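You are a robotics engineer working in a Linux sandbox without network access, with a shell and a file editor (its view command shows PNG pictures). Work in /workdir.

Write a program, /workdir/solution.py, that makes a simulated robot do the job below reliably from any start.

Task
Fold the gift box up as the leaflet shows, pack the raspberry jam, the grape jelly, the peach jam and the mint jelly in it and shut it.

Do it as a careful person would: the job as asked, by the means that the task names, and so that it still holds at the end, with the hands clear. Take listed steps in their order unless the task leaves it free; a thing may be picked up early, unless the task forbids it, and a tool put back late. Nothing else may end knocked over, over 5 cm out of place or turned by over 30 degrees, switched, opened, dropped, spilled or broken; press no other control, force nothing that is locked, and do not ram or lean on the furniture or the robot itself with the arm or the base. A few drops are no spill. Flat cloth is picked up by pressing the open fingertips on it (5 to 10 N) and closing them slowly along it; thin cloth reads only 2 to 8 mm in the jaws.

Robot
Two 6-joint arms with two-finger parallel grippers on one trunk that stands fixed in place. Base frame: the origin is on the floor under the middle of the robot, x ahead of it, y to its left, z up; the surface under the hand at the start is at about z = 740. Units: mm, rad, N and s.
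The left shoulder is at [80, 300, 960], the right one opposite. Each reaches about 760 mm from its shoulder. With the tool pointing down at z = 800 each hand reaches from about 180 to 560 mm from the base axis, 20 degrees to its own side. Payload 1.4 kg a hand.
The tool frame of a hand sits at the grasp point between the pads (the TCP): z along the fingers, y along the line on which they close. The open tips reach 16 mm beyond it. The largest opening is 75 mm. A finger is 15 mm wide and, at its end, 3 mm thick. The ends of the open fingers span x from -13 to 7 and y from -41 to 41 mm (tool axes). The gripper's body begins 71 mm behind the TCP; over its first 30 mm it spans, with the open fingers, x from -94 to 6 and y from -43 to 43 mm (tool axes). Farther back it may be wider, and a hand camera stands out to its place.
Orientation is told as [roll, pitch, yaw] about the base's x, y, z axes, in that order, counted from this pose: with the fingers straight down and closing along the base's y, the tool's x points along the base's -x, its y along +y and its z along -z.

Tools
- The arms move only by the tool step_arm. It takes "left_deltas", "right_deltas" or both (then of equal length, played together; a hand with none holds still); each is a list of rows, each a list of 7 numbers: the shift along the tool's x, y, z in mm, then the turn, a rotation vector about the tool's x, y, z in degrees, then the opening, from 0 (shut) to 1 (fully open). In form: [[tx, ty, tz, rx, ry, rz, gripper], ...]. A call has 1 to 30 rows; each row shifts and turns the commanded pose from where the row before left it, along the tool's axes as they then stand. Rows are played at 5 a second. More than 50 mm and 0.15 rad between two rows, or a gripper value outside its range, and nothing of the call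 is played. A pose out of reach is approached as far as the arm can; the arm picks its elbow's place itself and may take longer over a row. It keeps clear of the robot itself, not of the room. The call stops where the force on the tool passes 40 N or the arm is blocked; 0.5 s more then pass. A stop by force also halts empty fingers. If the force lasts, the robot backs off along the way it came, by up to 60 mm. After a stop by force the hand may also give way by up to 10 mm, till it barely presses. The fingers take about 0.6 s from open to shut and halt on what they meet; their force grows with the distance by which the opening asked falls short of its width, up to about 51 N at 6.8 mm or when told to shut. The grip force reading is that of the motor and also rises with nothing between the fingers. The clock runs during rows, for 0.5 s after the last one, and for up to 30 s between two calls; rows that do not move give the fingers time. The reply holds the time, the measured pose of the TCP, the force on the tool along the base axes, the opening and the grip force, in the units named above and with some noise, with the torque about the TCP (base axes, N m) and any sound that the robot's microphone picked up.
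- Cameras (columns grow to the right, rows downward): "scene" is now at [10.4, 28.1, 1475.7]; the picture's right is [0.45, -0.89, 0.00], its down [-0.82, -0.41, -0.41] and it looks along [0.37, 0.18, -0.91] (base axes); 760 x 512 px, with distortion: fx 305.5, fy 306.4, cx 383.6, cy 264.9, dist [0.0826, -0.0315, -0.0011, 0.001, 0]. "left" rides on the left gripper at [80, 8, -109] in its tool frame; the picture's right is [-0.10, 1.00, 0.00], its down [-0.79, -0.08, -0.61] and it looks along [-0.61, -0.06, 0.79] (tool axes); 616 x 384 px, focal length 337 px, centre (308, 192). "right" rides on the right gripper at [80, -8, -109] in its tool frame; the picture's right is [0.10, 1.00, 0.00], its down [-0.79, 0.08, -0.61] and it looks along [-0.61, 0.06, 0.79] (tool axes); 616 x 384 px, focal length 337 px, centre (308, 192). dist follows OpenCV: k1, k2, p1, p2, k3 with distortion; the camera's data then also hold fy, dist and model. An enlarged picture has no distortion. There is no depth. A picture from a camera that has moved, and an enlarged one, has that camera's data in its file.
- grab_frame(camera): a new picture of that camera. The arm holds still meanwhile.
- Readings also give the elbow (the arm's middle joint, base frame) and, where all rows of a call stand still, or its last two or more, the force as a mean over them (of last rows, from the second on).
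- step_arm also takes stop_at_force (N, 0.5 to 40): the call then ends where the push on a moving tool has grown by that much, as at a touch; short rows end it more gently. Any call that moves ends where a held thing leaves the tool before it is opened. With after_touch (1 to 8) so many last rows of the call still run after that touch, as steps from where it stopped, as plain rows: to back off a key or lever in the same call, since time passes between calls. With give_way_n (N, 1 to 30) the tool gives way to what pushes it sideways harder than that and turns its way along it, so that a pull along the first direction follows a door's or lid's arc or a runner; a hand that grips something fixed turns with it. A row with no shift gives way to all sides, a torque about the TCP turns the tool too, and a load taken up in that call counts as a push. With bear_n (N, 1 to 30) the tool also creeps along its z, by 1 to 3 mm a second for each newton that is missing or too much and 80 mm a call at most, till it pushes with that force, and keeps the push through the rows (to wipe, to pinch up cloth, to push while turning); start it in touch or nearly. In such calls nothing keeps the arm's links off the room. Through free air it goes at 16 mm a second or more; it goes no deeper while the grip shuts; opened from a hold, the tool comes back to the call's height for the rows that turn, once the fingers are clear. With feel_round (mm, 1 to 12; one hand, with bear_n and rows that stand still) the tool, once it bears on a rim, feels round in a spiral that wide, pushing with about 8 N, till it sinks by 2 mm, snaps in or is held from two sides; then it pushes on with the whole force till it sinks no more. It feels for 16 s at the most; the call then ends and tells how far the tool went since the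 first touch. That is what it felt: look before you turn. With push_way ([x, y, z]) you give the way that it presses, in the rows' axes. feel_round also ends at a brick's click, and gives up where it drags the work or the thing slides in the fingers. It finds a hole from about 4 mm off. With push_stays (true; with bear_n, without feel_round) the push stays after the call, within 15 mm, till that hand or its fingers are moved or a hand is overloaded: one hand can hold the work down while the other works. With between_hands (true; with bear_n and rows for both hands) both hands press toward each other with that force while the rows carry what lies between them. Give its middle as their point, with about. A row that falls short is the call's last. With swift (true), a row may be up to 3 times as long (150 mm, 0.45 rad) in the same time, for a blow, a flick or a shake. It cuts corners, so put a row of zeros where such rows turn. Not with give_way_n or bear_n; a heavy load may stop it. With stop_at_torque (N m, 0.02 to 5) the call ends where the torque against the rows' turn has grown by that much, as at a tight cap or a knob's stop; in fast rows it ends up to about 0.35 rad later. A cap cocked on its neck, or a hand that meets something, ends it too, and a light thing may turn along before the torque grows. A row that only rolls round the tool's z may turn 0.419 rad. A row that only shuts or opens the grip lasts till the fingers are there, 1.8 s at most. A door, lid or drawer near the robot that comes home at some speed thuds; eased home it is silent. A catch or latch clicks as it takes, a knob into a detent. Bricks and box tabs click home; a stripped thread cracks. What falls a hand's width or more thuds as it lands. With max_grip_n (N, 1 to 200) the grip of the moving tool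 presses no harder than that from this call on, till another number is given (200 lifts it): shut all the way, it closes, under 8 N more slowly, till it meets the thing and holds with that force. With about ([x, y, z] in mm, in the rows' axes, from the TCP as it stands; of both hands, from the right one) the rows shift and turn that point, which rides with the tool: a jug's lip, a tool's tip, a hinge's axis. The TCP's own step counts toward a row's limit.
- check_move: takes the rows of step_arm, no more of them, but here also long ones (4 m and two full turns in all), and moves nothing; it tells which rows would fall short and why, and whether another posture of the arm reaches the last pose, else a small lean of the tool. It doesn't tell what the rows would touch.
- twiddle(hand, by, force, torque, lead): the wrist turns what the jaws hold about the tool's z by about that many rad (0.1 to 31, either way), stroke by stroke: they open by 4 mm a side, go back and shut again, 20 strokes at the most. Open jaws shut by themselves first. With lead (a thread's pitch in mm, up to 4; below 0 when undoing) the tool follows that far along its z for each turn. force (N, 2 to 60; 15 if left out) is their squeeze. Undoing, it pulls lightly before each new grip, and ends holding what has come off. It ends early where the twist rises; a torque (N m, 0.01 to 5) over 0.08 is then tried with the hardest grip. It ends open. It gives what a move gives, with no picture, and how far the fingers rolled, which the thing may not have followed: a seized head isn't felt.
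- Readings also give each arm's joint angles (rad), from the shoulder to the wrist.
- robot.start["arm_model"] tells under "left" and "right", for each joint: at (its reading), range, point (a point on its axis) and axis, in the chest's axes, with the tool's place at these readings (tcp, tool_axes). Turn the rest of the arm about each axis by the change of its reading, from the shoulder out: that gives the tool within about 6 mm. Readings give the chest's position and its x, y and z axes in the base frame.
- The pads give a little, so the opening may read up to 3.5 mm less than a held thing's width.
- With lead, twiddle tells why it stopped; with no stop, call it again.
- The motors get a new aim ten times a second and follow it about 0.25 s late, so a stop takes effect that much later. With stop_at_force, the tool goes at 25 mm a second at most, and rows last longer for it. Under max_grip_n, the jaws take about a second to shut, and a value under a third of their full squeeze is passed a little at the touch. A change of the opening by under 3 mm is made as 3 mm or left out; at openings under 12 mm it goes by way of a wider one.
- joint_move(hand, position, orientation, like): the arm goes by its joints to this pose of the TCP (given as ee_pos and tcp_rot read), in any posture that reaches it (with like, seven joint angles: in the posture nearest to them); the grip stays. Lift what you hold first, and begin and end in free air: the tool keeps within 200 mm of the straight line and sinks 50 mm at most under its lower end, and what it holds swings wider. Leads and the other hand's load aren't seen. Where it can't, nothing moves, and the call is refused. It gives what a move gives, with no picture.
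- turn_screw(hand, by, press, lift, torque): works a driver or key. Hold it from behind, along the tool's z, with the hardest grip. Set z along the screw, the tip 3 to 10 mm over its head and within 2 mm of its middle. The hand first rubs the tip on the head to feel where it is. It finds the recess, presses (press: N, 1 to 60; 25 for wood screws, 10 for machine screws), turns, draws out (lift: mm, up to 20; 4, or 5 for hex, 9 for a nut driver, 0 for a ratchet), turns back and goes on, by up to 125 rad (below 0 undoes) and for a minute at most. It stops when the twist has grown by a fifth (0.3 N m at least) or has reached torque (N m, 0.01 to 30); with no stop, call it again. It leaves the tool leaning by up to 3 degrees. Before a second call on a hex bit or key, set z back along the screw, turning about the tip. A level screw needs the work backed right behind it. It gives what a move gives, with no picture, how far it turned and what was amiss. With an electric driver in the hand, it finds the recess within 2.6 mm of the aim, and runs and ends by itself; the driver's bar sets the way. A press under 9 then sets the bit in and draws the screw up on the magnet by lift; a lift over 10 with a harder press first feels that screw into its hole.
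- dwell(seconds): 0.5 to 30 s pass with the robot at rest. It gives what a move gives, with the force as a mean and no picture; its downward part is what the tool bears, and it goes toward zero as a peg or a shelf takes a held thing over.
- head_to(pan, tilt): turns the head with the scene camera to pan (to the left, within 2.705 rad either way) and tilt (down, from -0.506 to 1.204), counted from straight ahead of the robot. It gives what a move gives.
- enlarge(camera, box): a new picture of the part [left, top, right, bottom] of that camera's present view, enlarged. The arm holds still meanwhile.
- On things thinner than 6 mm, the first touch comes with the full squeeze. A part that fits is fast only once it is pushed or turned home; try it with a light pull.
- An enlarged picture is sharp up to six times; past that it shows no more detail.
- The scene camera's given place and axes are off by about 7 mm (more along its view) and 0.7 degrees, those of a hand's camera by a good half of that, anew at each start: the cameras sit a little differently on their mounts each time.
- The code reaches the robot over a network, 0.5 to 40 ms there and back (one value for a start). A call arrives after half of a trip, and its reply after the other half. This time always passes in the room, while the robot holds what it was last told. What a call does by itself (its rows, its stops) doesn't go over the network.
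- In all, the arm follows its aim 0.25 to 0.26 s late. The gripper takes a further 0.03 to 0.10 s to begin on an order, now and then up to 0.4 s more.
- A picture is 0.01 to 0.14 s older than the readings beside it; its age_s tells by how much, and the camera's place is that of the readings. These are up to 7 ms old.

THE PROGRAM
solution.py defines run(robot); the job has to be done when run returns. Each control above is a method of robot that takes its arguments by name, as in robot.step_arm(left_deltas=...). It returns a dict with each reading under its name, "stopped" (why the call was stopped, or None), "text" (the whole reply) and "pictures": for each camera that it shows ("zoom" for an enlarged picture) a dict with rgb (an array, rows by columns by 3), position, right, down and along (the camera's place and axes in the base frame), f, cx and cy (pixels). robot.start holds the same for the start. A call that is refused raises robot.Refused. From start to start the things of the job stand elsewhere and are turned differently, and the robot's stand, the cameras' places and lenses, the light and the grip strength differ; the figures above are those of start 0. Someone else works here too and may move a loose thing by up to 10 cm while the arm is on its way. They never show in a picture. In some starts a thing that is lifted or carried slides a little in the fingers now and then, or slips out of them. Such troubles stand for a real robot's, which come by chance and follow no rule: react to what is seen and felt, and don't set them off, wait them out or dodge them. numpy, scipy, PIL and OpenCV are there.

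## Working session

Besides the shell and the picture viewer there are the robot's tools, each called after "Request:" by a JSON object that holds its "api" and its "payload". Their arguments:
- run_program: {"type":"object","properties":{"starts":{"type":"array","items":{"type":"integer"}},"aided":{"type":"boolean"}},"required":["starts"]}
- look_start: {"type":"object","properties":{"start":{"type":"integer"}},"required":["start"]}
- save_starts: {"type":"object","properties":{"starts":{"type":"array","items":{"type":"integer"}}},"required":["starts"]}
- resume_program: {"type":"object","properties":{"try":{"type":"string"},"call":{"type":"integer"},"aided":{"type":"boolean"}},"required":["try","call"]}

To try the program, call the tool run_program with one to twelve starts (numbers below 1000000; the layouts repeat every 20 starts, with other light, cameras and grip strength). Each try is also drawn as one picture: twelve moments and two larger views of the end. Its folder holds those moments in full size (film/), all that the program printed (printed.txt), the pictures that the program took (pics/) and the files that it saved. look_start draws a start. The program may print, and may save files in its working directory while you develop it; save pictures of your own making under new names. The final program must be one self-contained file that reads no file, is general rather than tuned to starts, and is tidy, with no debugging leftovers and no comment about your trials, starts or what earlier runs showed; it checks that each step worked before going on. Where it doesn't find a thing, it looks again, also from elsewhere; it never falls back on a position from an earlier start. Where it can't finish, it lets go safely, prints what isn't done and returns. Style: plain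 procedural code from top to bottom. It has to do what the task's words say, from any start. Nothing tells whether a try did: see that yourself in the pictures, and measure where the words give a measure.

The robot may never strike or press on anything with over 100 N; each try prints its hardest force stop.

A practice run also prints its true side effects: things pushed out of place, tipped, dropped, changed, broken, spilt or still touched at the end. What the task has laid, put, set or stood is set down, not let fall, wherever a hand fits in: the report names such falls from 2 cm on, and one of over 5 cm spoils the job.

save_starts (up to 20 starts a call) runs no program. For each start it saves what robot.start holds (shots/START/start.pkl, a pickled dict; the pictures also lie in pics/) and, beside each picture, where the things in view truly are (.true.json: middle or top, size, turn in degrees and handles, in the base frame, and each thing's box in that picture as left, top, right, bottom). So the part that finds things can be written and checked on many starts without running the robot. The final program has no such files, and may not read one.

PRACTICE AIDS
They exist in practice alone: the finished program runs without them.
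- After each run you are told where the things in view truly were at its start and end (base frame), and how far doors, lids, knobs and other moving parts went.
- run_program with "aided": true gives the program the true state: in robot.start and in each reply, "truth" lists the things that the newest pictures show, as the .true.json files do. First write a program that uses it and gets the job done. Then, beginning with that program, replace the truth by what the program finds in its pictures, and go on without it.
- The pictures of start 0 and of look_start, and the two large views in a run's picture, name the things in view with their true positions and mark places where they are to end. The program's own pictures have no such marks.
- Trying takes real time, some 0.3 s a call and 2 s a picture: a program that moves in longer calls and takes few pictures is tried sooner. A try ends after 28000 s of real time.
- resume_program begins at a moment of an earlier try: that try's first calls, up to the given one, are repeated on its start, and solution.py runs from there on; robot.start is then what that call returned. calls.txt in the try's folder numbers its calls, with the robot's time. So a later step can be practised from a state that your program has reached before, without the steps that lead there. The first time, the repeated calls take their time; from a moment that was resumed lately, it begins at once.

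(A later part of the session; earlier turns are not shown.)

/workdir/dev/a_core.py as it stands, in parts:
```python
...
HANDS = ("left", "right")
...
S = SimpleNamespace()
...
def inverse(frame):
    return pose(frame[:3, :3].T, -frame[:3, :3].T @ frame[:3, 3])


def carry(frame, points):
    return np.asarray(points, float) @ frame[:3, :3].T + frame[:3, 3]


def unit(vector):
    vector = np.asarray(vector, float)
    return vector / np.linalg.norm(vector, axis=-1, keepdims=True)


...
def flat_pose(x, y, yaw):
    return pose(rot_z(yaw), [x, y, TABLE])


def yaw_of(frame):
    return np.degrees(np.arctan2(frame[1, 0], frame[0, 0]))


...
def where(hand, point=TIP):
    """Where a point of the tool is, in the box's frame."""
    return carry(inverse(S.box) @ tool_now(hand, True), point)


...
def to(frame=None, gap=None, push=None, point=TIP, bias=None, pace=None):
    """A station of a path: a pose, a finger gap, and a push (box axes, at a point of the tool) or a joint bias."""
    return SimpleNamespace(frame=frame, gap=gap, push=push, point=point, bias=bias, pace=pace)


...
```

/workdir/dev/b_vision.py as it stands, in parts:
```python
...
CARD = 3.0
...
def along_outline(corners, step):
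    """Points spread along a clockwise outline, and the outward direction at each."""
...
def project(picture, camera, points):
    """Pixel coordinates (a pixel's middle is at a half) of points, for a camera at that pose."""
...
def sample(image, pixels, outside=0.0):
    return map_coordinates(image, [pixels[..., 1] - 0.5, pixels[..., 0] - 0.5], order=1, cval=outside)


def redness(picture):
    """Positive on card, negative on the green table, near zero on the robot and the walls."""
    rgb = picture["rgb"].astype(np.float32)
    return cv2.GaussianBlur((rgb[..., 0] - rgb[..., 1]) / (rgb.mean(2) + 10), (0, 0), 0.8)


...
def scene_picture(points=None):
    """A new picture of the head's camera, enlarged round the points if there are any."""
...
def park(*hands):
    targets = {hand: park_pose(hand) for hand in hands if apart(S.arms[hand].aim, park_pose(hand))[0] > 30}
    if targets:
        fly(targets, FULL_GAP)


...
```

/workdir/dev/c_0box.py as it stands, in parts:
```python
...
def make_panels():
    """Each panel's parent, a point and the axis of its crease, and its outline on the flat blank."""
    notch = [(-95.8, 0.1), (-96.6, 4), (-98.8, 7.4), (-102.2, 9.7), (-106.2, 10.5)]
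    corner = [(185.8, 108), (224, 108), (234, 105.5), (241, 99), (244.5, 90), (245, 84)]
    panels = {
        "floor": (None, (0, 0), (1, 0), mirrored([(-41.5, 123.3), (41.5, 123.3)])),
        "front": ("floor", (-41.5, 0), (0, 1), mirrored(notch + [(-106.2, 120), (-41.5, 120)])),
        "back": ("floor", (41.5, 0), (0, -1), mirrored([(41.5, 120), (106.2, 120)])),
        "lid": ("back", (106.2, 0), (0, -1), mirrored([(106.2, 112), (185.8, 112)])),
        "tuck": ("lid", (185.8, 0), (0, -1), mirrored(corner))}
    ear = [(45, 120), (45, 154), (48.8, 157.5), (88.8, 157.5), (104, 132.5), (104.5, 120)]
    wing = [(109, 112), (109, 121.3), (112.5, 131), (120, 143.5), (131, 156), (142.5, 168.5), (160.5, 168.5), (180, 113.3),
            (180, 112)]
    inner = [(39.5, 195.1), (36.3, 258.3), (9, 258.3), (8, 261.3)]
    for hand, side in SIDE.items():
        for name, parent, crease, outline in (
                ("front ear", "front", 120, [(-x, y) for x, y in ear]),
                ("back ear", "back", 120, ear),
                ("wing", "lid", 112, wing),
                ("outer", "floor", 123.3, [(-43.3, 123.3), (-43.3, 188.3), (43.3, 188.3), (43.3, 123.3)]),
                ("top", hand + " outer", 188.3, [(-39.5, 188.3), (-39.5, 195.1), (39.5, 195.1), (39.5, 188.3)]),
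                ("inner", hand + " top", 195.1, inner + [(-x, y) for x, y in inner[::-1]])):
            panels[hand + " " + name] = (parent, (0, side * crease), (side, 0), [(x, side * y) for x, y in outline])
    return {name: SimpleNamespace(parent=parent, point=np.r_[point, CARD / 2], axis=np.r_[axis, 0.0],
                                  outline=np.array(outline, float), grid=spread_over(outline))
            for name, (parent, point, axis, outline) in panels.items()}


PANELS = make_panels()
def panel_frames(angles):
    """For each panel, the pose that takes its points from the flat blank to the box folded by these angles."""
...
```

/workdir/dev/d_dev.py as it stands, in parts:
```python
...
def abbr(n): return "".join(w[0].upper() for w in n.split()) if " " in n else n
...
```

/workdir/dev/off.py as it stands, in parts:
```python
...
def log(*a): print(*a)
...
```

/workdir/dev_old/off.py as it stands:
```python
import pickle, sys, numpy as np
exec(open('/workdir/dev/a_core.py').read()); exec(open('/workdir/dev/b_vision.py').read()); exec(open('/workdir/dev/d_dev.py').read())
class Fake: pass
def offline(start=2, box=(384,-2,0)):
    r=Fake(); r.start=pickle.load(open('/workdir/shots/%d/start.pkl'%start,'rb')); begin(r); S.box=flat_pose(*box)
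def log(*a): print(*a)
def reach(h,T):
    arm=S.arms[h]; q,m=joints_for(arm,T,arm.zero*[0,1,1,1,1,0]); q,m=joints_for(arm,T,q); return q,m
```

View /tmp/a.png

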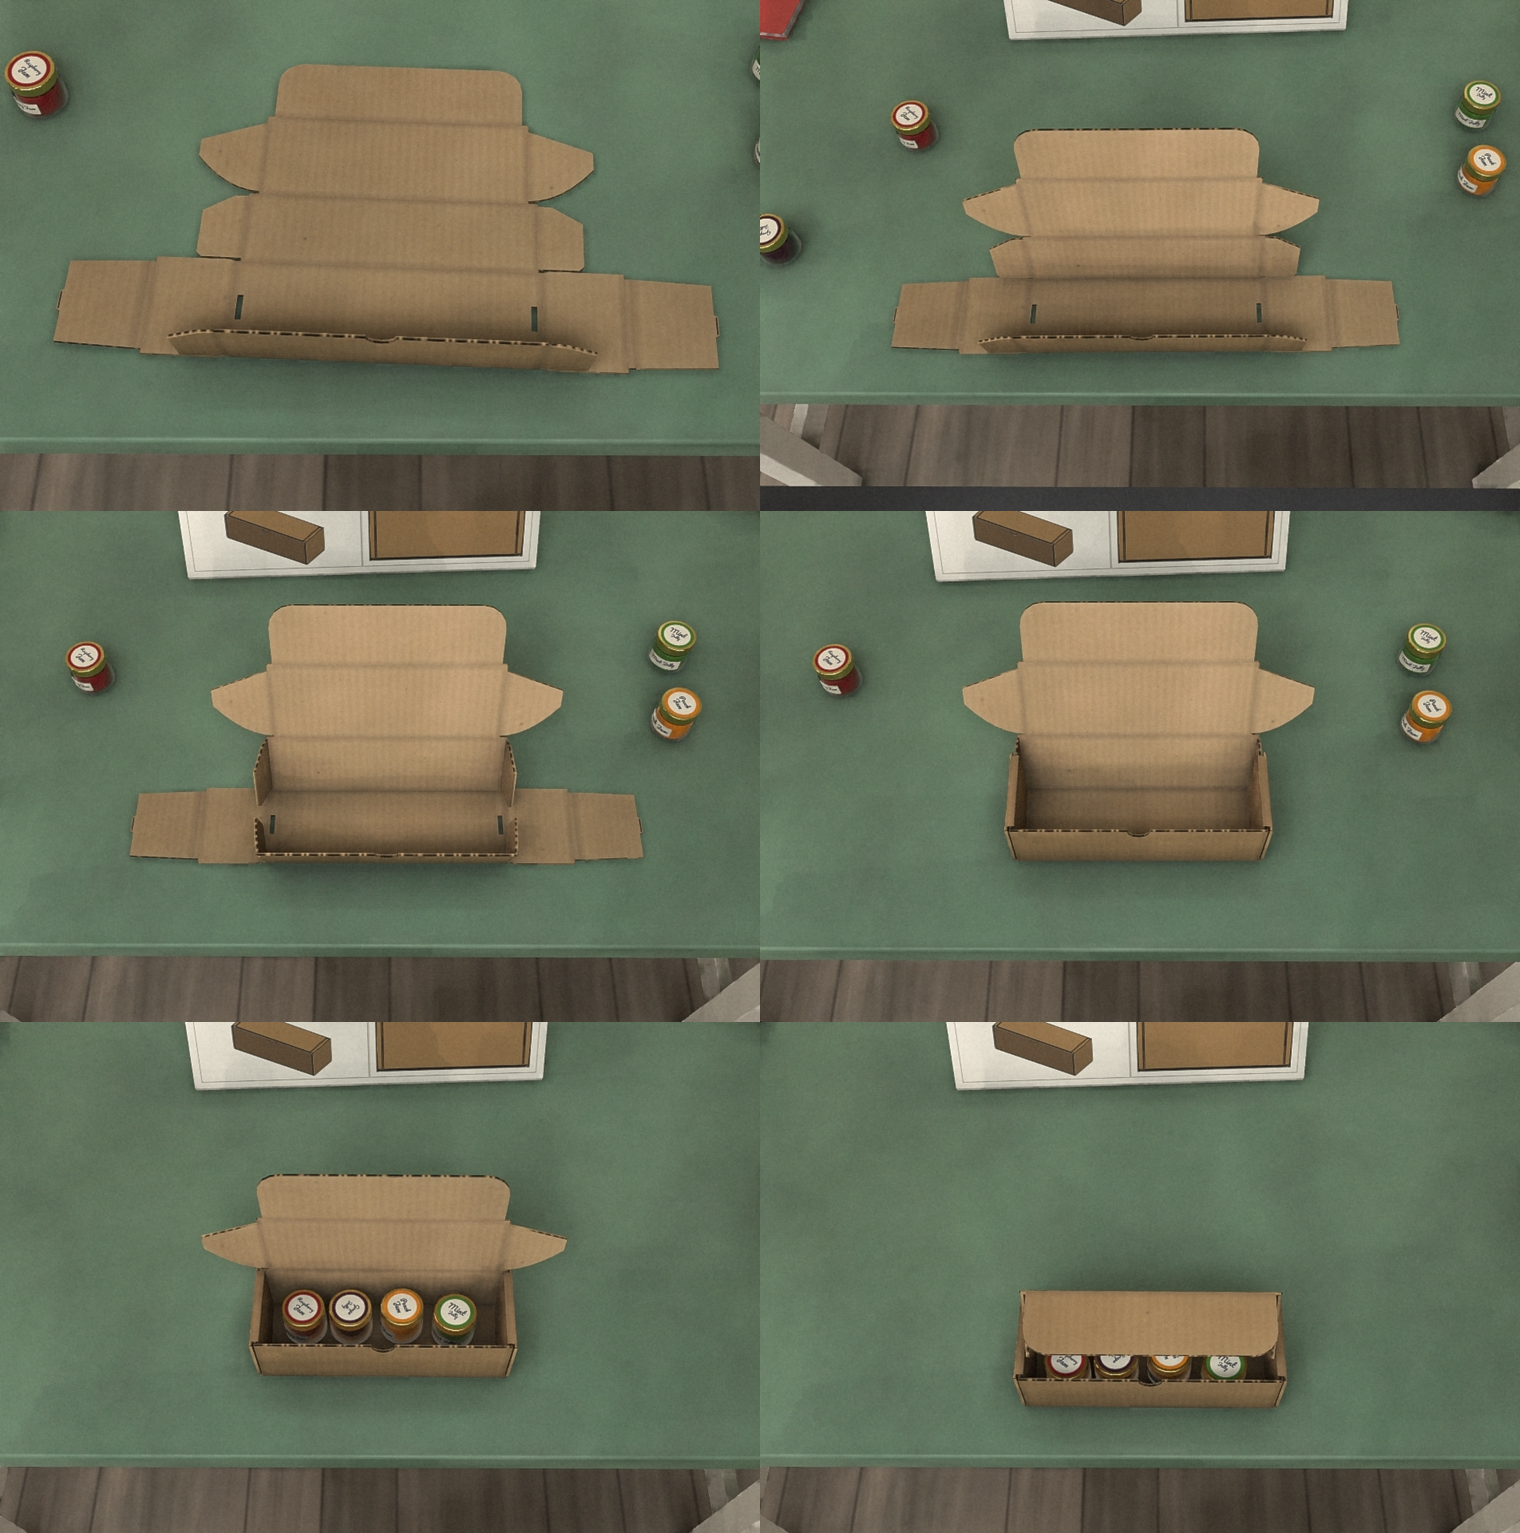

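```bash
cd /workdir && grep -n -i "click" runs/045_start13/log.txt | cut -c1-200; python3 - <<'EOF'
import re
s=open('/workdir/dev/c_0box.py').read()
s=s.replace('"floor": (None, (0, 0), (1, 0),','"floor": (None, (41.5, 0), (0, 1),')
open('/workdir/dev/c_0box.py','w').write(s)
EOF
cat > dev/c_0look.py <<'EOF'


# ---------------------------------------------------------------- the box in pictures

MAP_MIDDLE = 270


def make_blank_map():
    """The flat blank with a pixel to the mm: which panel lies there, or -1."""
    chart = np.full((2 * MAP_MIDDLE, 2 * MAP_MIDDLE), -1, np.int32)
    for index, panel in enumerate(PANELS.values()):
        cv2.fillPoly(chart, [np.int32((panel.outline[:, ::-1] + MAP_MIDDLE) * 16)], index, shift=4)
    return chart


BLANK_MAP = make_blank_map()


def panel_at(points):
    cells = np.clip(points[..., :2] + MAP_MIDDLE + 0.5, 0, 2 * MAP_MIDDLE - 1).astype(int)
    return BLANK_MAP[cells[..., 0], cells[..., 1]]


def make_cut_edges():
    """Points along the blank's cut edges, the outward direction at each, and the panel it belongs to."""
    rows = []
    for index, panel in enumerate(PANELS.values()):
        points, normals = along_outline(panel.outline, 3.0)
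        normals = normals * -np.sign(cv2.contourArea(np.float32(panel.outline), True))
        rows += [[*point, CARD / 2, *normal, 0, index] for point, normal in zip(points, normals) if panel_at(point + normal) < 0]
    rows = np.array(rows)
    return rows[:, :3], rows[:, 3:6], rows[:, 6].astype(int)


CUTS, CUT_NORMALS, CUT_PANELS = make_cut_edges()
FACES = [(index, np.c_[panel.outline, np.full(len(panel.outline), z)])
         for index, panel in enumerate(PANELS.values()) for z in (0, CARD)]
FACE_CORNERS = np.vstack([corners for _, corners in FACES])
FACE_PANELS = np.concatenate([[index] * len(corners) for index, corners in FACES])
FACE_ENDS = np.cumsum([len(corners) for _, corners in FACES])[:-1]


def box_clues(picture):
    """How much each pixel looks like card, and like one of its cut edges, which are dashed with dark flutes."""
    rgb = cv2.GaussianBlur(picture["rgb"].astype(np.float32), (0, 0), 0.7)
    card = np.clip((redness(picture) + 0.03) / 0.12, -1, 1)
    card[rgb[..., 2] > 0.82 * rgb[..., 0]] = -1
    level = cv2.morphologyEx(rgb[..., 0], cv2.MORPH_CLOSE, np.ones((7, 7), np.uint8))
    dashes = cv2.GaussianBlur(np.clip(1 - rgb[..., 0] / (level + 5), 0, 0.5), (0, 0), 1.2)
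    return card.astype(np.float32), dashes


def box_match(picture, clues, place, angles):
    """How well the box, placed (x, y, yaw) and folded like that, explains a picture: by its outline and its cut edges."""
    card, dashes = clues
    frames = flat_pose(*place) @ np.array(list(panel_frames(angles).values())[1:])
    axes, origins, camera = frames[:, :3, :3], frames[:, :3, 3], picture["at"]
    corners = np.einsum("nij,nj->ni", axes[FACE_PANELS], FACE_CORNERS) + origins[FACE_PANELS]
    shape = np.zeros(card.shape, np.uint8)
    for face in np.split(np.int32((project(picture, camera, corners) - 0.5) * 16), FACE_ENDS):
        cv2.fillPoly(shape, [face], 1, shift=4)
    points = np.einsum("nij,nj->ni", axes[CUT_PANELS], CUTS) + origins[CUT_PANELS]
    rays = unit(camera[:3, 3] - points)
    facing = (np.einsum("nij,nj->ni", axes[CUT_PANELS], CUT_NORMALS) * rays).sum(1)
    points, rays, facing = (values[facing > 0.3] for values in (points, rays, facing))
    starts, ways = (points - origins[:, None]) @ axes, rays @ axes
    lengths = (CARD / 2 - starts[..., 2]) / (ways[..., 2] + 1e-9)
    hidden = ((panel_at(starts + lengths[..., None] * ways) == np.arange(len(PANELS))[:, None]) & (lengths > 2)).any(0)
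    edges = (facing * (sample(dashes, project(picture, camera, points)) - 0.13))[~hidden].sum()
    pixel = np.linalg.norm(camera[:3, 3] - origins[0]) / picture["f"]
    return cv2.mean(card, shape)[0] * cv2.countNonZero(shape) * pixel ** 2 + 120 * edges


def climb(merit, values, scales, steps):
    """Raise the merit by changing one value at a time, by ever smaller steps."""
    values, best = np.array(values, float), merit(values)
    for step in steps:
        for _ in range(6):
            before = best
            for change in np.diag(scales)[np.nonzero(scales)] * step:
                for sign in (1, -1):
                    start = best
                    while (score := merit(values + sign * change)) > best:
                        values, best = values + sign * change, score
                    if best > start:
                        break
            if best == before:
                break
    return values, best


def fit_box(picture, names):
    """The box's place and angles in a picture. The named creases may stand anyhow, the others about as last known."""
    clues = box_clues(picture)
    free = [name for name in PANELS if name in names or name != "floor" and S.angles.get(name, 0) > 5]
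    known = np.array([*S.box[:2, 3], yaw_of(S.box)] + [S.angles.get(name, 0) for name in free])
    stiffness = np.array([0, 0, 0] + [0.2 if name in names else 2.0 for name in free])
    moving, bending = np.r_[1, 1, 0.3, np.zeros(len(free))], np.r_[np.zeros(3), np.full(len(free), 2.0)]

    def angles_of(values):
        angles = dict(zip(free, values[3:]))
        return {**angles, "floor": angles["back"] if 0 < angles.get("back", 0) < 45 else 0}

    def merit(values):
        return (box_match(picture, clues, values[:3], angles_of(values)) - stiffness @ np.abs(values - known)
                - 100 * np.clip(-values[3:], 0, None).sum())

    results = []
    for share in (1, 0)[:1 + bool(names)]:
        values = known * np.r_[1, 1, 1, [share if name in names else 1 for name in free]]
        for steps in ((24, 8, 3), (2,)):
            values, _ = climb(merit, values, moving, steps)
            for name in names:
                trials = np.tile(values, (43, 1))
                trials[:, 3 + free.index(name)] = np.arange(0, 129, 3)
                values = max([values, *trials], key=merit)
        results.append(climb(merit, values, moving + bending, (3,)))
    values, _ = climb(merit, max(results, key=lambda result: result[1])[0], moving + bending, (1.5, 0.7, 0.3))
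    return flat_pose(*values[:3]), angles_of(values)
EOF
cat > dev/looktest.py <<'EOF'
import sys
exec(open('/workdir/dev/off.py').read())
def overlay(picture,box,angles,sc=2):
    im=Image.fromarray(picture['rgb']); im=im.resize((im.width*sc,im.height*sc),Image.BICUBIC); D=ImageDraw.Draw(im); F=panel_frames(angles)
    allp=[]
    for n,p in PANELS.items():
        px=project(picture,picture['at'],carry(box@F[n],np.c_[p.outline,np.full(len(p.outline),1.5)]))*sc
        D.polygon([tuple(x) for x in px],outline='cyan'); allp.append(px)
    a=np.vstack(allp); return im.crop((*(a.min(0)-15).astype(int),*(a.max(0)+15).astype(int)))
if __name__=='__main__':
  ims=[]
  for f in sys.argv[1:]:
    d=pickle.load(open(f,'rb')); S.box,S.angles=d['guess']; t=time.time()
    box,A=fit_box(d['picture'],d['names']); e=inverse(d['box'])@box
    print(f[-20:-4],'%.1fs'%(time.time()-t),'d %.1f %.1f %.1f'%(e[0,3],e[1,3],yaw_of(e)),' '.join('%s=%.0f%s'%(abbr(k),v,'(%.0f)'%d['seen'][k] if k in d['seen'] else '') for k,v in A.items() if v))
    ims.append(overlay(d['picture'],box,A))
  pickle.dump(ims,open('/tmp/ims.pkl','wb'))
EOF
python3 dev/looktest.py runs/045_start13/look*.pkl runs/045_start2/look*.pkl
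```

```text
241: 532.0 clicked False
260: 569.3 clicked True
292: 624.1 clicked False
art13/look00_180 0.3s d -0.8 -0.7 0.0 front=4
art13/look01_228 0.3s d 0.3 -0.7 -0.3 front=81
art13/look02_254 0.4s d -1.2 -0.1 -0.2 front=81 back=9 floor=9
art13/look03_297 0.4s d 0.2 -0.2 -0.5 front=82 back=79
art13/look04_307 0.1s d 0.4 -0.5 0.5 front=77 back=78
art13/look05_350 0.6s d -0.2 -1.0 0.5 front=71 back=66 RFE=113(85) RBE=83
art13/look06_391 0.6s d -0.3 0.3 0.0 front=74 back=67 LFE=115(82) LBE=77 RFE=85(85) RBE=82(81)
art13/look07_445 1.1s d 0.9 -1.0 -0.3 front=91 back=68 LFE=84(82) LBE=78 RFE=85(89) RBE=87(89) RO=90(90) RT=87(76) RI=100(103)
art13/look08_480 1.1s d 0.5 -1.3 0.1 front=93 back=68 LFE=81(82) LBE=75 RFE=88(89) RBE=89(89) RO=92(90) RT=122(80) RI=69(99)
art13/look09_534 1.1s d 3.5 -0.9 0.5 front=86 back=69 LFE=81(89) LBE=89 LO=91(90) LT=90(76) LI=96(103) RFE=89(89) RBE=92(89) RO=90(90) RT=80(80) RI=99(99)
art13/look10_546 0.5s d 6.1 -0.1 0.8 front=114 back=71 LFE=89(89) LBE=86 LO=90(90) LT=90(77) LI=103(102) RFE=89(89) RBE=85 RO=90(90) RT=96(80) RI=99(99)
art13/look11_567 0.7s d -0.3 -1.0 -0.2 front=94 back=90 LFE=89(89) LBE=85 LO=90(90) LT=86(77) LI=102(102) RFE=89(89) RBE=89 RO=90(90) RT=80(80) RI=99(99)
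art13/look12_588 0.3s d 0.2 -1.0 -0.3 front=90 back=90 LFE=89(89) LBE=85 LO=90(90) LT=85(79) LI=102(100) RFE=89(89) RBE=89 RO=90(90) RT=80(80) RI=99(99)
art13/look13_612 0.4s d 0.8 -0.7 -0.4 front=92 back=90 LFE=89(89) LBE=85 LO=90(90) LT=88(79) LI=100(100) RFE=89(89) RBE=89 RO=90(90) RT=80(80) RI=99(99)
art13/look14_635 0.4s d 0.8 -0.3 -0.1 front=92 back=90 LFE=90(89) LBE=85 LO=90(90) LT=87(79) LI=100(100) RFE=89(89) RBE=89 RO=90(90) RT=80(80) RI=99(99)
art13/look15_658 0.3s d 2.0 0.0 -0.6 front=91 back=90 LFE=89(89) LBE=85 LO=91(90) LT=89(79) LI=100(100) RFE=89(89) RBE=86 RO=90(90) RT=88(80) RI=99(99)
art13/look16_688 0.7s d -0.3 -0.7 -0.2 front=94 back=90 LFE=91(89) LBE=84 LW=93(93) LO=90(90) LT=87(79) LI=100(100) RFE=89(89) RBE=86 RO=90(90) RT=88(80) RI=99(99)
art13/look17_715 0.8s d -0.8 -0.0 0.1 front=94 back=90 LFE=89(89) LBE=85 LW=94(93) LO=91(90) LT=82(79) LI=104(100) RFE=89(89) RBE=86 RW=93(93) RO=90(90) RT=88(80) RI=99(99)
art13/look18_739 0.7s d 3.7 -1.0 -0.3 front=89 back=90 tuck=72 LFE=88(89) LBE=85 LW=94(93) LO=90(90) LT=79(79) LI=100(100) RFE=89(89) RBE=89 RW=94(93) RO=90(90) RT=80(80) RI=99(99)
art13/look19_774 1.0s d 0.3 -0.2 -0.4 front=91 back=90 lid=27 tuck=65 LFE=89(89) LBE=86 LW=100(93) LO=91(90) LT=79(79) LI=100(100) RFE=90(89) RBE=89 RW=99(93) RO=90(90) RT=80(80) RI=99(99)
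tart2/look00_154 0.4s d 0.4 -0.2 0.7 front=52
tart2/look01_174 0.4s d 0.2 -0.1 0.7 front=107
tart2/look02_191 0.4s d 0.3 -0.2 0.7 front=102
tart2/look03_216 0.4s d 0.2 0.4 0.4 front=107
```

```bash
cd /workdir && cat > dev/showims.py <<'EOF'
import pickle,sys
from PIL import Image
ims=pickle.load(open('/tmp/ims.pkl','rb')); cols=int(sys.argv[1]); w=int(sys.argv[2]); sel=[ims[int(a)] for a in sys.argv[3:]] or ims
sel=[i.resize((w,int(i.height*w/i.width)),Image.LANCZOS) for i in sel]
rows=[sel[k:k+cols] for k in range(0,len(sel),cols)]; H=sum(max(i.height for i in r) for r in rows)
W=Image.new('RGB',(w*cols,H)); y=0
for r in rows:
    for k,i in enumerate(r): W.paste(i,(k*w,y))
    y+=max(i.height for i in r)
W.save('/tmp/a.png')
EOF
python3 dev/showims.py 2 750 5 10 18 19 20 21
```

```text
(no output)
```

View /tmp/a.png

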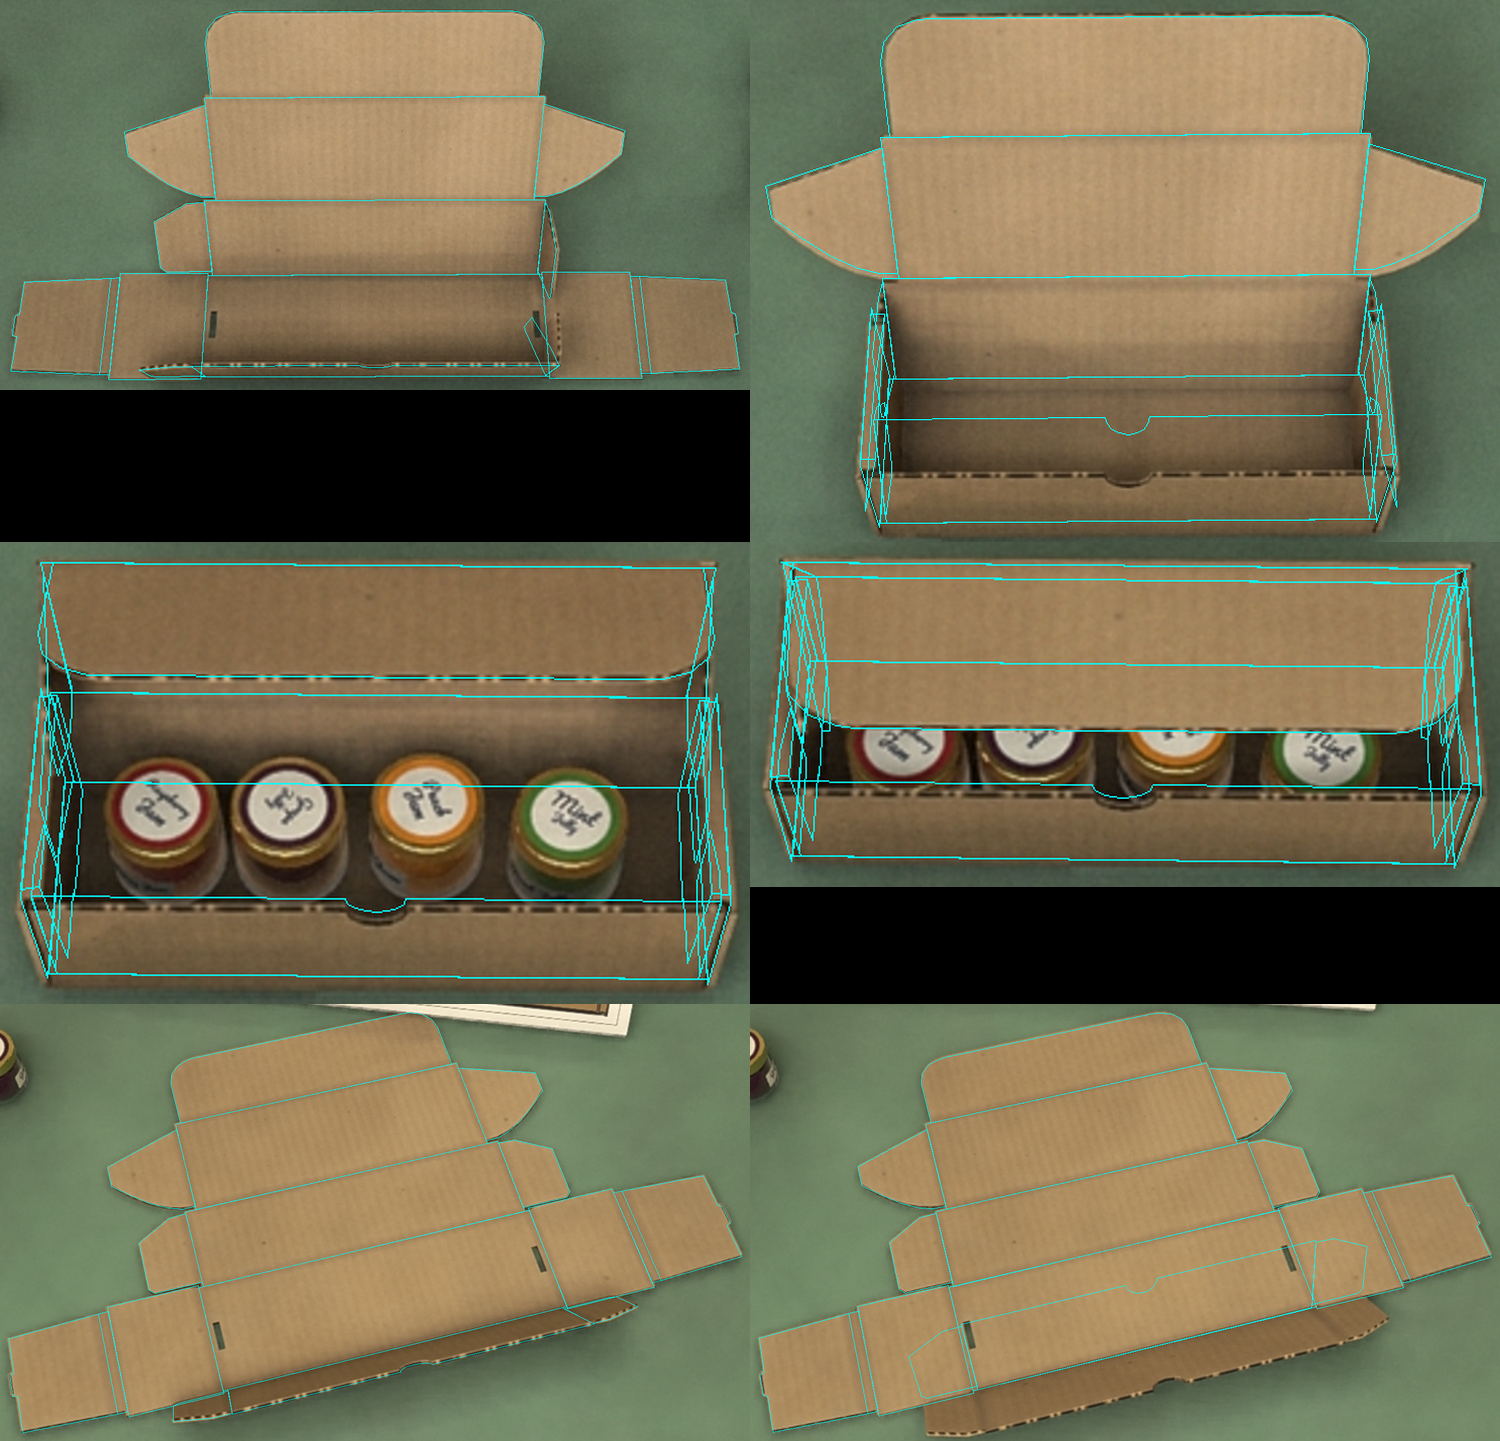

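```bash
cd /workdir && cat > /tmp/v.py <<'EOF'
exec(open('/workdir/dev/off.py').read())
fs=sorted(glob.glob('/workdir/runs/045_start13/look*.pkl'))
out=[]
for i,b in ((5,(220,220,540,360)),(10,(220,220,540,360)),(18,(220,220,540,360))):
    p=pickle.load(open(fs[i],'rb'))['picture']; c,d=box_clues(p)
    row=np.hstack([p['rgb'][b[1]:b[3],b[0]:b[2]],np.dstack([d*600,d*600,c*60+60]).clip(0,255).astype(np.uint8)[b[1]:b[3],b[0]:b[2]]]); out.append(row)
a=np.vstack(out); Image.fromarray(a).resize((int(a.shape[1]*2.3),int(a.shape[0]*2.3)),Image.BICUBIC).save('/tmp/a.png')
EOF
python3 /tmp/v.py
```

```text
(no output)
```

View /tmp/a.png

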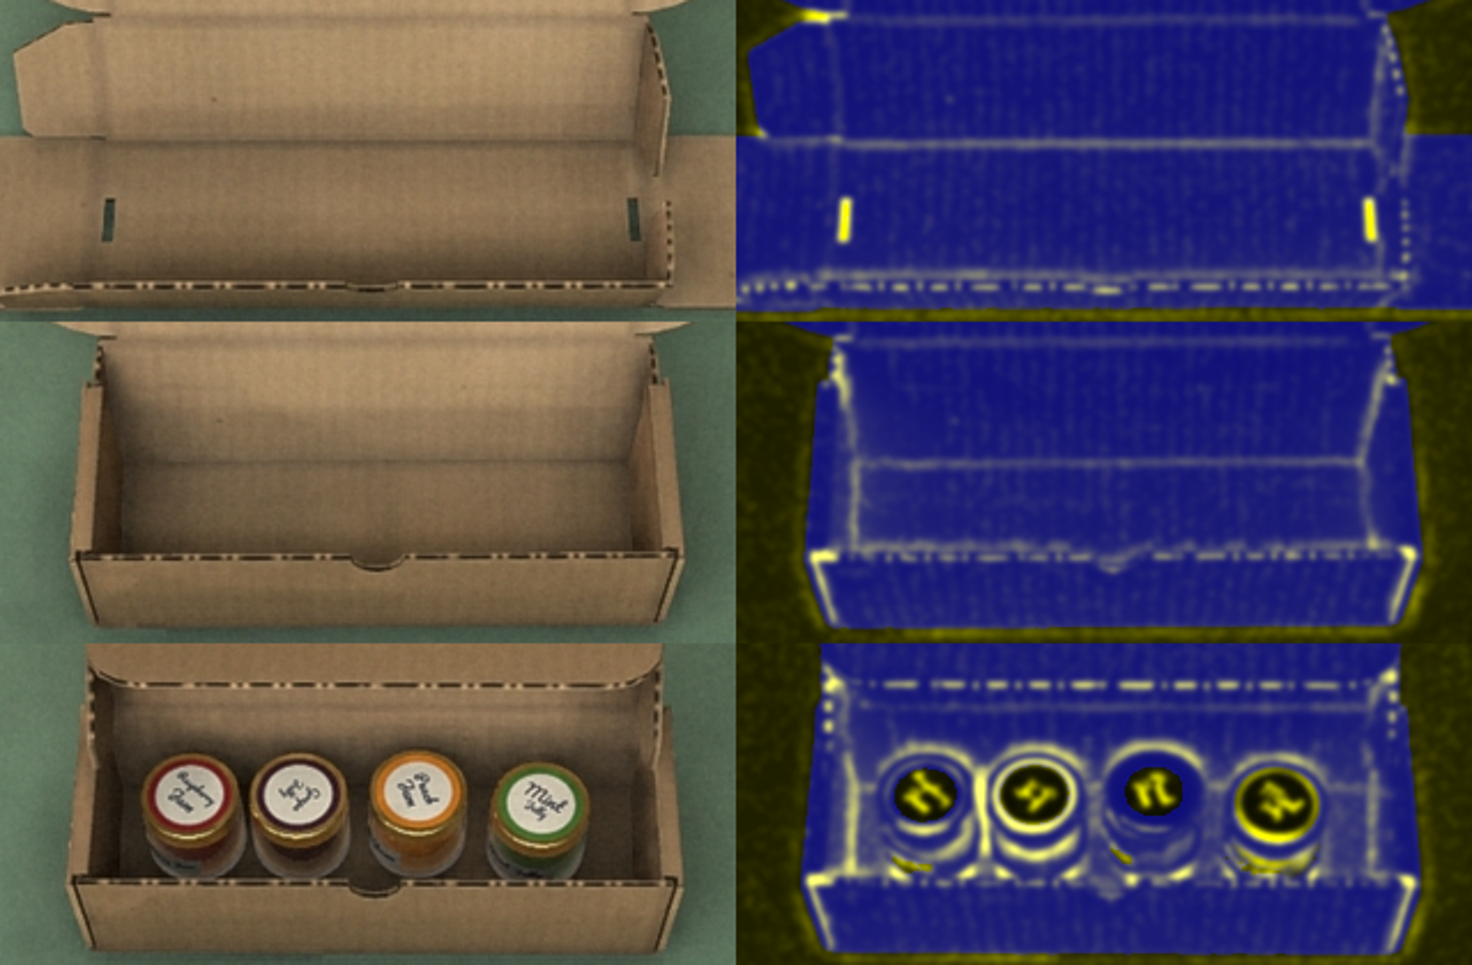

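```bash
cd /workdir && cat > /tmp/v.py <<'EOF'
exec(open('/workdir/dev/off.py').read())
fs=sorted(glob.glob('/workdir/runs/045_start13/look*.pkl'))+sorted(glob.glob('/workdir/runs/045_start2/look*.pkl'))
out=[]
for i,b in ((5,(220,220,540,360)),(10,(220,220,540,360)),(18,(220,220,540,360)),(20,(300,300,620,440))):
    p=pickle.load(open(fs[i],'rb'))['picture']; c,_=box_clues(p)
    g=np.log(cv2.GaussianBlur(p['rgb'][...,0].astype(np.float32),(0,0),0.6)+15)
    d=np.sqrt(np.maximum(cv2.cornerMinEigenVal(g,4),0)); 
    gx=cv2.Sobel(g,cv2.CV_32F,1,0)/8; gy=cv2.Sobel(g,cv2.CV_32F,0,1)/8
    J=[cv2.GaussianBlur(v,(0,0),1.3) for v in (gx*gx,gx*gy,gy*gy)]
    d=np.sqrt(np.maximum((J[0]+J[2])/2-np.hypot((J[0]-J[2])/2,J[1]),0)); print(np.percentile(d[c>0.9],[25,50,75,95,99])*100)
    row=np.hstack([p['rgb'][b[1]:b[3],b[0]:b[2]],np.dstack([d*3500,d*3500,c*60+60]).clip(0,255).astype(np.uint8)[b[1]:b[3],b[0]:b[2]]]); out.append(row)
a=np.vstack(out); Image.fromarray(a).resize((int(a.shape[1]*2),int(a.shape[0]*2)),Image.BICUBIC).save('/tmp/a.png')
EOF
python3 /tmp/v.py
```

```text
[0.4 0.6 0.8 1.6 5.7]
[0.4 0.6 0.8 1.6 5.3]
[0.5 0.7 1.  2.9 7.2]
[0.2 0.3 0.4 1.3 6.3]
```

View /tmp/a.png

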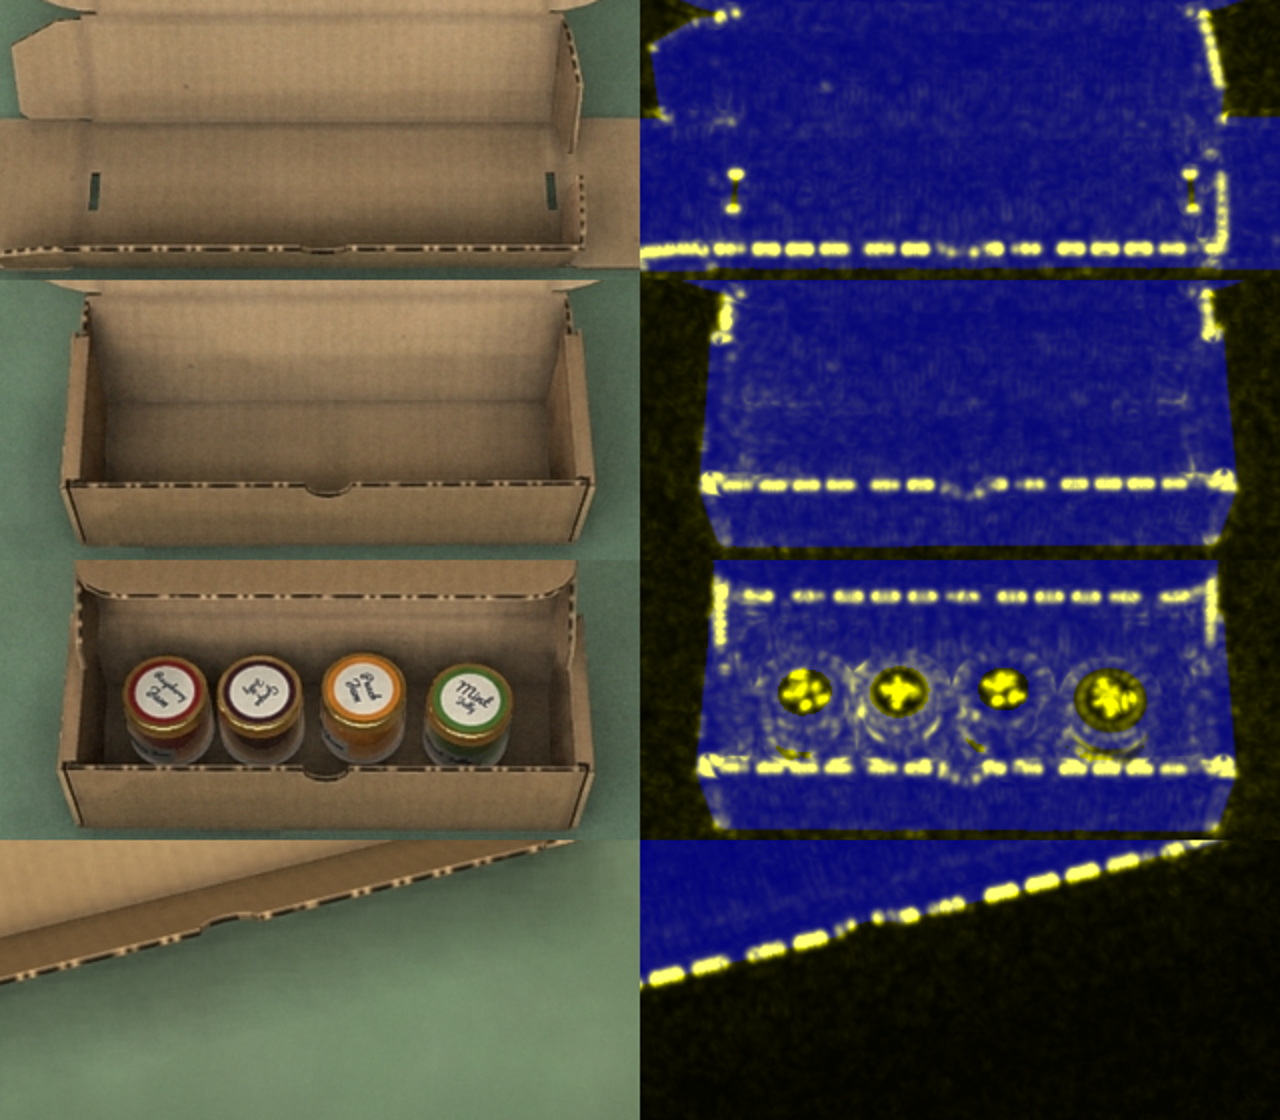

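```bash
cd /workdir && python3 - <<'EOF'
s=open('dev/c_0look.py').read()
a=s.index('def box_clues'); b=s.index('def box_match')
s=s[:a]+'''def box_clues(picture):
    """How much each pixel looks like card, and like one of its cut edges, where the flutes show as dashes."""
    rgb = cv2.GaussianBlur(picture["rgb"].astype(np.float32), (0, 0), 0.6)
    red = redness(picture)
    white = (rgb[..., 2] > 0.8 * rgb[..., 0]) & (red > -0.06)
    dy, dx = np.gradient(np.log(rgb[..., 0] + 15))
    xx, xy, yy = (cv2.GaussianBlur(product, (0, 0), 1.3) for product in (dx * dx, dx * dy, dy * dy))
    dashes = np.minimum(np.sqrt(np.maximum((xx + yy) / 2 - np.hypot((xx - yy) / 2, xy), 0)) / 0.1, 1)
    dashes[cv2.morphologyEx(cv2.erode(np.uint8(white), np.ones((3, 3))), cv2.MORPH_DILATE, np.ones((13, 13))) > 0] = 0.15
    return np.where(white, -1, np.clip((red + 0.03) / 0.12, -1, 1)).astype(np.float32), dashes


'''+s[b:]
s=s.replace("- 0.13))[~hidden]","- 0.2))[~hidden]").replace("+ 120 * edges","+ 40 * edges")
a=s.index('def climb')
s=s[:a]+'''def climb(merit, values, ways, steps):
    """Raise the merit by going one way at a time, in ever smaller steps."""
    best = merit(values)
    for step in steps:
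        for _ in range(6):
            before = best
            for way in ways:
                for change in (step * way, -step * way):
                    while (score := merit(values + change)) > best:
                        values, best = values + change, score
            if best == before:
                break
    return values


def fit_box(picture, names):
    """The box's place and angles in a picture. The named creases may stand anyhow, the others about as last known."""
    clues = box_clues(picture)
    free = [name for name in PANELS if name in names or name != "floor" and S.angles.get(name, 0) > 5]
    known = np.array([*S.box[:2, 3], yaw_of(S.box)] + [S.angles.get(name, 0) for name in free])
    doubt = np.array([0, 0, 0] + [0.3 if name in names else 2.0 for name in free])
    unit_ways = dict(zip(["x", "y", "yaw"] + free, np.eye(len(known))))
    slide = [unit_ways["x"], unit_ways["y"], 0.3 * unit_ways["yaw"]]
    shear = unit_ways["x"] - 0.9 * unit_ways.get("front", 0), unit_ways["x"] + 0.33 * unit_ways.get("back", 0)
    ways = slide + [*shear, sum(shear) - unit_ways["x"]] + [1.5 * unit_ways[name] for name in free]

    def angles_of(values):
        angles = dict(zip(free, values[3:]))
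        return {**angles, "floor": angles["back"] if 0 < angles.get("back", 0) < 45 else 0}

    def merit(values):
        return (box_match(picture, clues, values[:3], angles_of(values)) - doubt @ np.abs(values - known)
                - 100 * np.clip(-values[3:], 0, None).sum())

    results = []
    for share in (1, 0)[:1 + bool(names)]:
        values = known * np.r_[1, 1, 1, [share if name in names else 1 for name in free]]
        for steps in ((24, 8, 3), (2,)):
            values = climb(merit, values, slide, steps)
            for name in (name for name in free if name in (*names, "front", "back", "lid", "tuck")):
                way = unit_ways[name]
                values = max([values] + [values + (angle - values @ way) * way for angle in np.arange(0, 126, 2.5)], key=merit)
            values = climb(merit, values, ways, (2,))
        results.append(values)
    values = climb(merit, max(results, key=merit), ways, (1, 0.4))
    return flat_pose(*values[:3]), angles_of(values)
'''
open('dev/c_0look.py','w').write(s)
s=open('dev/looktest.py').read()
s=s.replace("S.box,S.angles=d['guess']; t=time.time()","""t=time.time(); S.box,g=d['guess']
    if 'look00' in f or f==sys.argv[1]: A={}; pg={}
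    S.angles={**A,**{k:v for k,v in g.items() if pg.get(k)!=v or k in d['names']}}; pg=d['angles']""")
open('dev/looktest.py','w').write(s)
EOF
python3 dev/looktest.py runs/045_start13/look*.pkl runs/045_start2/look*.pkl | sed 's/[LR][FB]E=[0-9]*\(([0-9]*)\)\? \?/&/g' | cut -c1-215
```

```text
art13/look00_180 0.5s d -0.5 -0.6 0.0 front=5
art13/look01_228 0.5s d 0.4 -0.4 -0.4 front=81
art13/look02_254 0.9s d 4.6 0.8 -0.1 front=91 back=-2
art13/look03_297 0.7s d 0.3 -0.4 -0.3 front=79 back=79
art13/look04_307 0.4s d 0.2 -0.5 0.4 front=78 back=78
art13/look05_350 1.3s d 0.2 -0.6 0.4 front=71 back=67 RFE=86(85) RBE=81
art13/look06_391 1.2s d 0.4 0.0 0.1 front=70 back=67 LFE=84(82) LBE=76 RFE=86(85) RBE=82(81)
art13/look07_445 1.8s d 1.0 -1.0 -0.3 front=88 back=68 LFE=83(82) LBE=75 RFE=86(89) RBE=91(89) RO=90(90) RT=88(76) RI=18(103)
art13/look08_480 1.8s d 0.0 -0.4 0.0 front=89 back=67 LFE=83(82) LBE=76 RFE=86(89) RBE=91(89) RO=90(90) RT=14(80) RI=92(99)
art13/look09_534 1.8s d 0.6 -0.6 0.3 front=88 back=67 LFE=83(89) LBE=89 LO=90(90) LT=12(76) LI=97(103) RFE=86(89) RBE=91(89) RO=90(90) RT=17(80) RI=91(99)
art13/look10_546 0.7s d -0.2 -0.3 0.4 front=89 back=67 LFE=83(89) LBE=89 LO=90(90) LT=10(77) LI=98(102) RFE=86(89) RBE=92 RO=90(90) RT=19(80) RI=88(99)
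art13/look11_567 1.1s d 0.6 -0.4 -0.4 front=89 back=90 LFE=83(89) LBE=89 LO=90(90) LT=12(77) LI=98(102) RFE=86(89) RBE=92 RO=90(90) RT=19(80) RI=88(99)
art13/look12_588 0.6s d -0.0 -1.0 -0.1 front=89 back=90 LFE=83(89) LBE=89 LO=90(90) LT=16(79) LI=98(100) RFE=86(89) RBE=92 RO=90(90) RT=19(80) RI=88(99)
art13/look13_612 0.6s d 0.2 -0.8 -0.1 front=89 back=90 LFE=83(89) LBE=89 LO=90(90) LT=19(79) LI=98(100) RFE=86(89) RBE=92 RO=90(90) RT=19(80) RI=88(99)
art13/look14_635 0.5s d 0.2 -0.4 0.0 front=89 back=90 LFE=83(89) LBE=89 LO=90(90) LT=19(79) LI=98(100) RFE=86(89) RBE=92 RO=90(90) RT=19(80) RI=88(99)
art13/look15_658 0.7s d 0.4 -0.2 -0.3 front=89 back=89 LFE=83(89) LBE=89 LO=90(90) LT=20(79) LI=98(100) RFE=86(89) RBE=92 RO=90(90) RT=21(80) RI=88(99)
art13/look16_688 1.2s d 0.0 -0.4 -0.3 front=90 back=90 LFE=83(89) LBE=89 LW=94(93) LO=90(90) LT=18(79) LI=98(100) RFE=86(89) RBE=92 RO=90(90) RT=19(80) RI=88(99)
art13/look17_715 1.2s d 0.0 -0.4 -0.3 front=90 back=91 LFE=83(89) LBE=89 LW=94(93) LO=90(90) LT=18(79) LI=98(100) RFE=86(89) RBE=92 RW=94(93) RO=90(90) RT=20(80) RI=88(99)
art13/look18_739 1.4s d 0.2 -1.0 0.1 front=89 back=88 tuck=75 LFE=83(89) LBE=89 LW=94(93) LO=90(90) LT=18(79) LI=99(100) RFE=86(89) RBE=92 RW=94(93) RO=90(90) RT=19(80) RI=89(99)
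art13/look19_774 1.8s d -0.4 -0.8 0.0 front=88 back=82 lid=40 tuck=59 LFE=83(89) LBE=89 LW=92(93) LO=90(90) LT=15(79) LI=99(100) RFE=86(89) RBE=92 RW=92(93) RO=90(90) RT=28(80) RI=89(99)
tart2/look00_154 0.5s d 0.3 -0.7 0.8 front=52
tart2/look01_174 0.7s d 0.7 0.2 0.6 front=40
tart2/look02_191 0.7s d 0.7 0.4 0.6 front=40
tart2/look03_216 0.8s d 1.1 0.3 0.4 front=40
```

```bash
cd /workdir && python3 - <<'EOF'
s=open('dev/c_0look.py').read()
s=s.replace('''    free = [name for name in PANELS if name in names or name != "floor" and S.angles.get(name, 0) > 5]
''','''    fixed = {"back": 90} if "lid" in names or S.angles.get("lid", 0) > 5 else {}
    free = [name for name in PANELS if name not in ("floor", *fixed) and (name in names or S.angles.get(name, 0) > 5)]
''')
s=s.replace('''        angles = dict(zip(free, values[3:]))
        return''','''        angles = dict(zip(free, values[3:]), **fixed)
        for hand in HANDS:
            if angles.get(hand + " outer", 0) > 78:
                angles.update({hand + " top": 83, hand + " inner": 97})
        return''')
s=s.replace("for share in (1, 0)[:1 + bool(names)]:","for share in (1, 0.55, 0.15) if names else (1,):")
s+='''

def look(*names):
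    """Park the hands and see where the box is and how it is folded."""
    park(*HANDS)
    frames = panel_frames(S.angles)
    points = np.vstack([carry(S.box @ frames[name], panel.grid) for name, panel in PANELS.items()])
    for margin in (130, 30):
        picture = scene_picture(np.vstack([points + [margin, margin, 0], points - [margin, margin, 0]]))
        guess = (S.box, dict(S.angles))  # dev
        before, (S.box, S.angles) = S.box, fit_box(picture, names)
        frames = panel_frames(S.angles)
        points = np.vstack([carry(S.box @ frames[name], panel.grid) for name, panel in PANELS.items()])
    log_look(picture, guess, names)  # dev
'''
open('dev/c_0look.py','w').write(s)
EOF
python3 dev/looktest.py runs/045_start13/look{00,01,02,03,04,05,06,07,08,09,10,11,18,19}*.pkl  | cut -c1-215
```

```text
art13/look00_180 0.6s d -0.5 -0.6 0.0 front=5
art13/look01_228 0.7s d 0.4 -0.6 -0.3 front=82
art13/look02_254 1.3s d 4.6 0.8 -0.1 front=91 back=-2
art13/look03_297 1.2s d 0.3 -0.4 -0.4 front=79 back=80
art13/look04_307 0.3s d 0.2 -0.5 0.4 front=78 back=78
art13/look05_350 1.8s d 0.2 -0.6 0.4 front=71 back=67 RFE=86(85) RBE=81
art13/look06_391 1.9s d 0.4 0.0 0.1 front=70 back=67 LFE=84(82) LBE=76 RFE=86(85) RBE=82(81)
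art13/look07_445 2.6s d 1.0 -1.0 -0.3 front=88 back=68 LFE=83(82) LBE=75 RFE=86(89) RBE=90(89) RO=90(90) RT=83(76) RI=97(103)
art13/look08_480 2.5s d 0.4 -0.4 0.1 front=89 back=67 LFE=83(82) LBE=76 RFE=86(89) RBE=90(89) RO=90(90) RT=83(80) RI=97(99)
art13/look09_534 3.0s d 0.6 -1.0 0.3 front=88 back=67 LFE=83(89) LBE=85 LO=90(90) LT=83(76) LI=97(103) RFE=86(89) RBE=92(89) RO=90(90) RT=83(80) RI=97(99)
art13/look10_546 0.7s d -0.2 0.1 0.4 front=89 back=67 LFE=83(89) LBE=86 LO=91(90) LT=83(77) LI=97(102) RFE=86(89) RBE=91 RO=89(90) RT=83(80) RI=97(99)
art13/look11_567 1.5s d 1.0 -0.0 -0.4 front=88 back=90 LFE=83(89) LBE=86 LO=91(90) LT=83(77) LI=97(102) RFE=86(89) RBE=91 RO=89(90) RT=83(80) RI=97(99)
art13/look18_739 2.2s d 1.0 -1.0 0.0 front=89 back=89 tuck=73 LFE=83(89) LBE=86 LW=94(93) LO=90(90) LT=83(79) LI=97(100) RFE=86(89) RBE=93 RW=93(93) RO=90(90) RT=83(80) RI=97(99)
art13/look19_774 2.8s d 0.4 -1.2 0.0 front=88 lid=26 tuck=68 LFE=83(89) LBE=86 LW=94(93) LO=90(90) LT=83(79) LI=97(100) RFE=86(89) RBE=98 RW=94(93) RO=90(90) RT=83(80) RI=97(99) back=90
```

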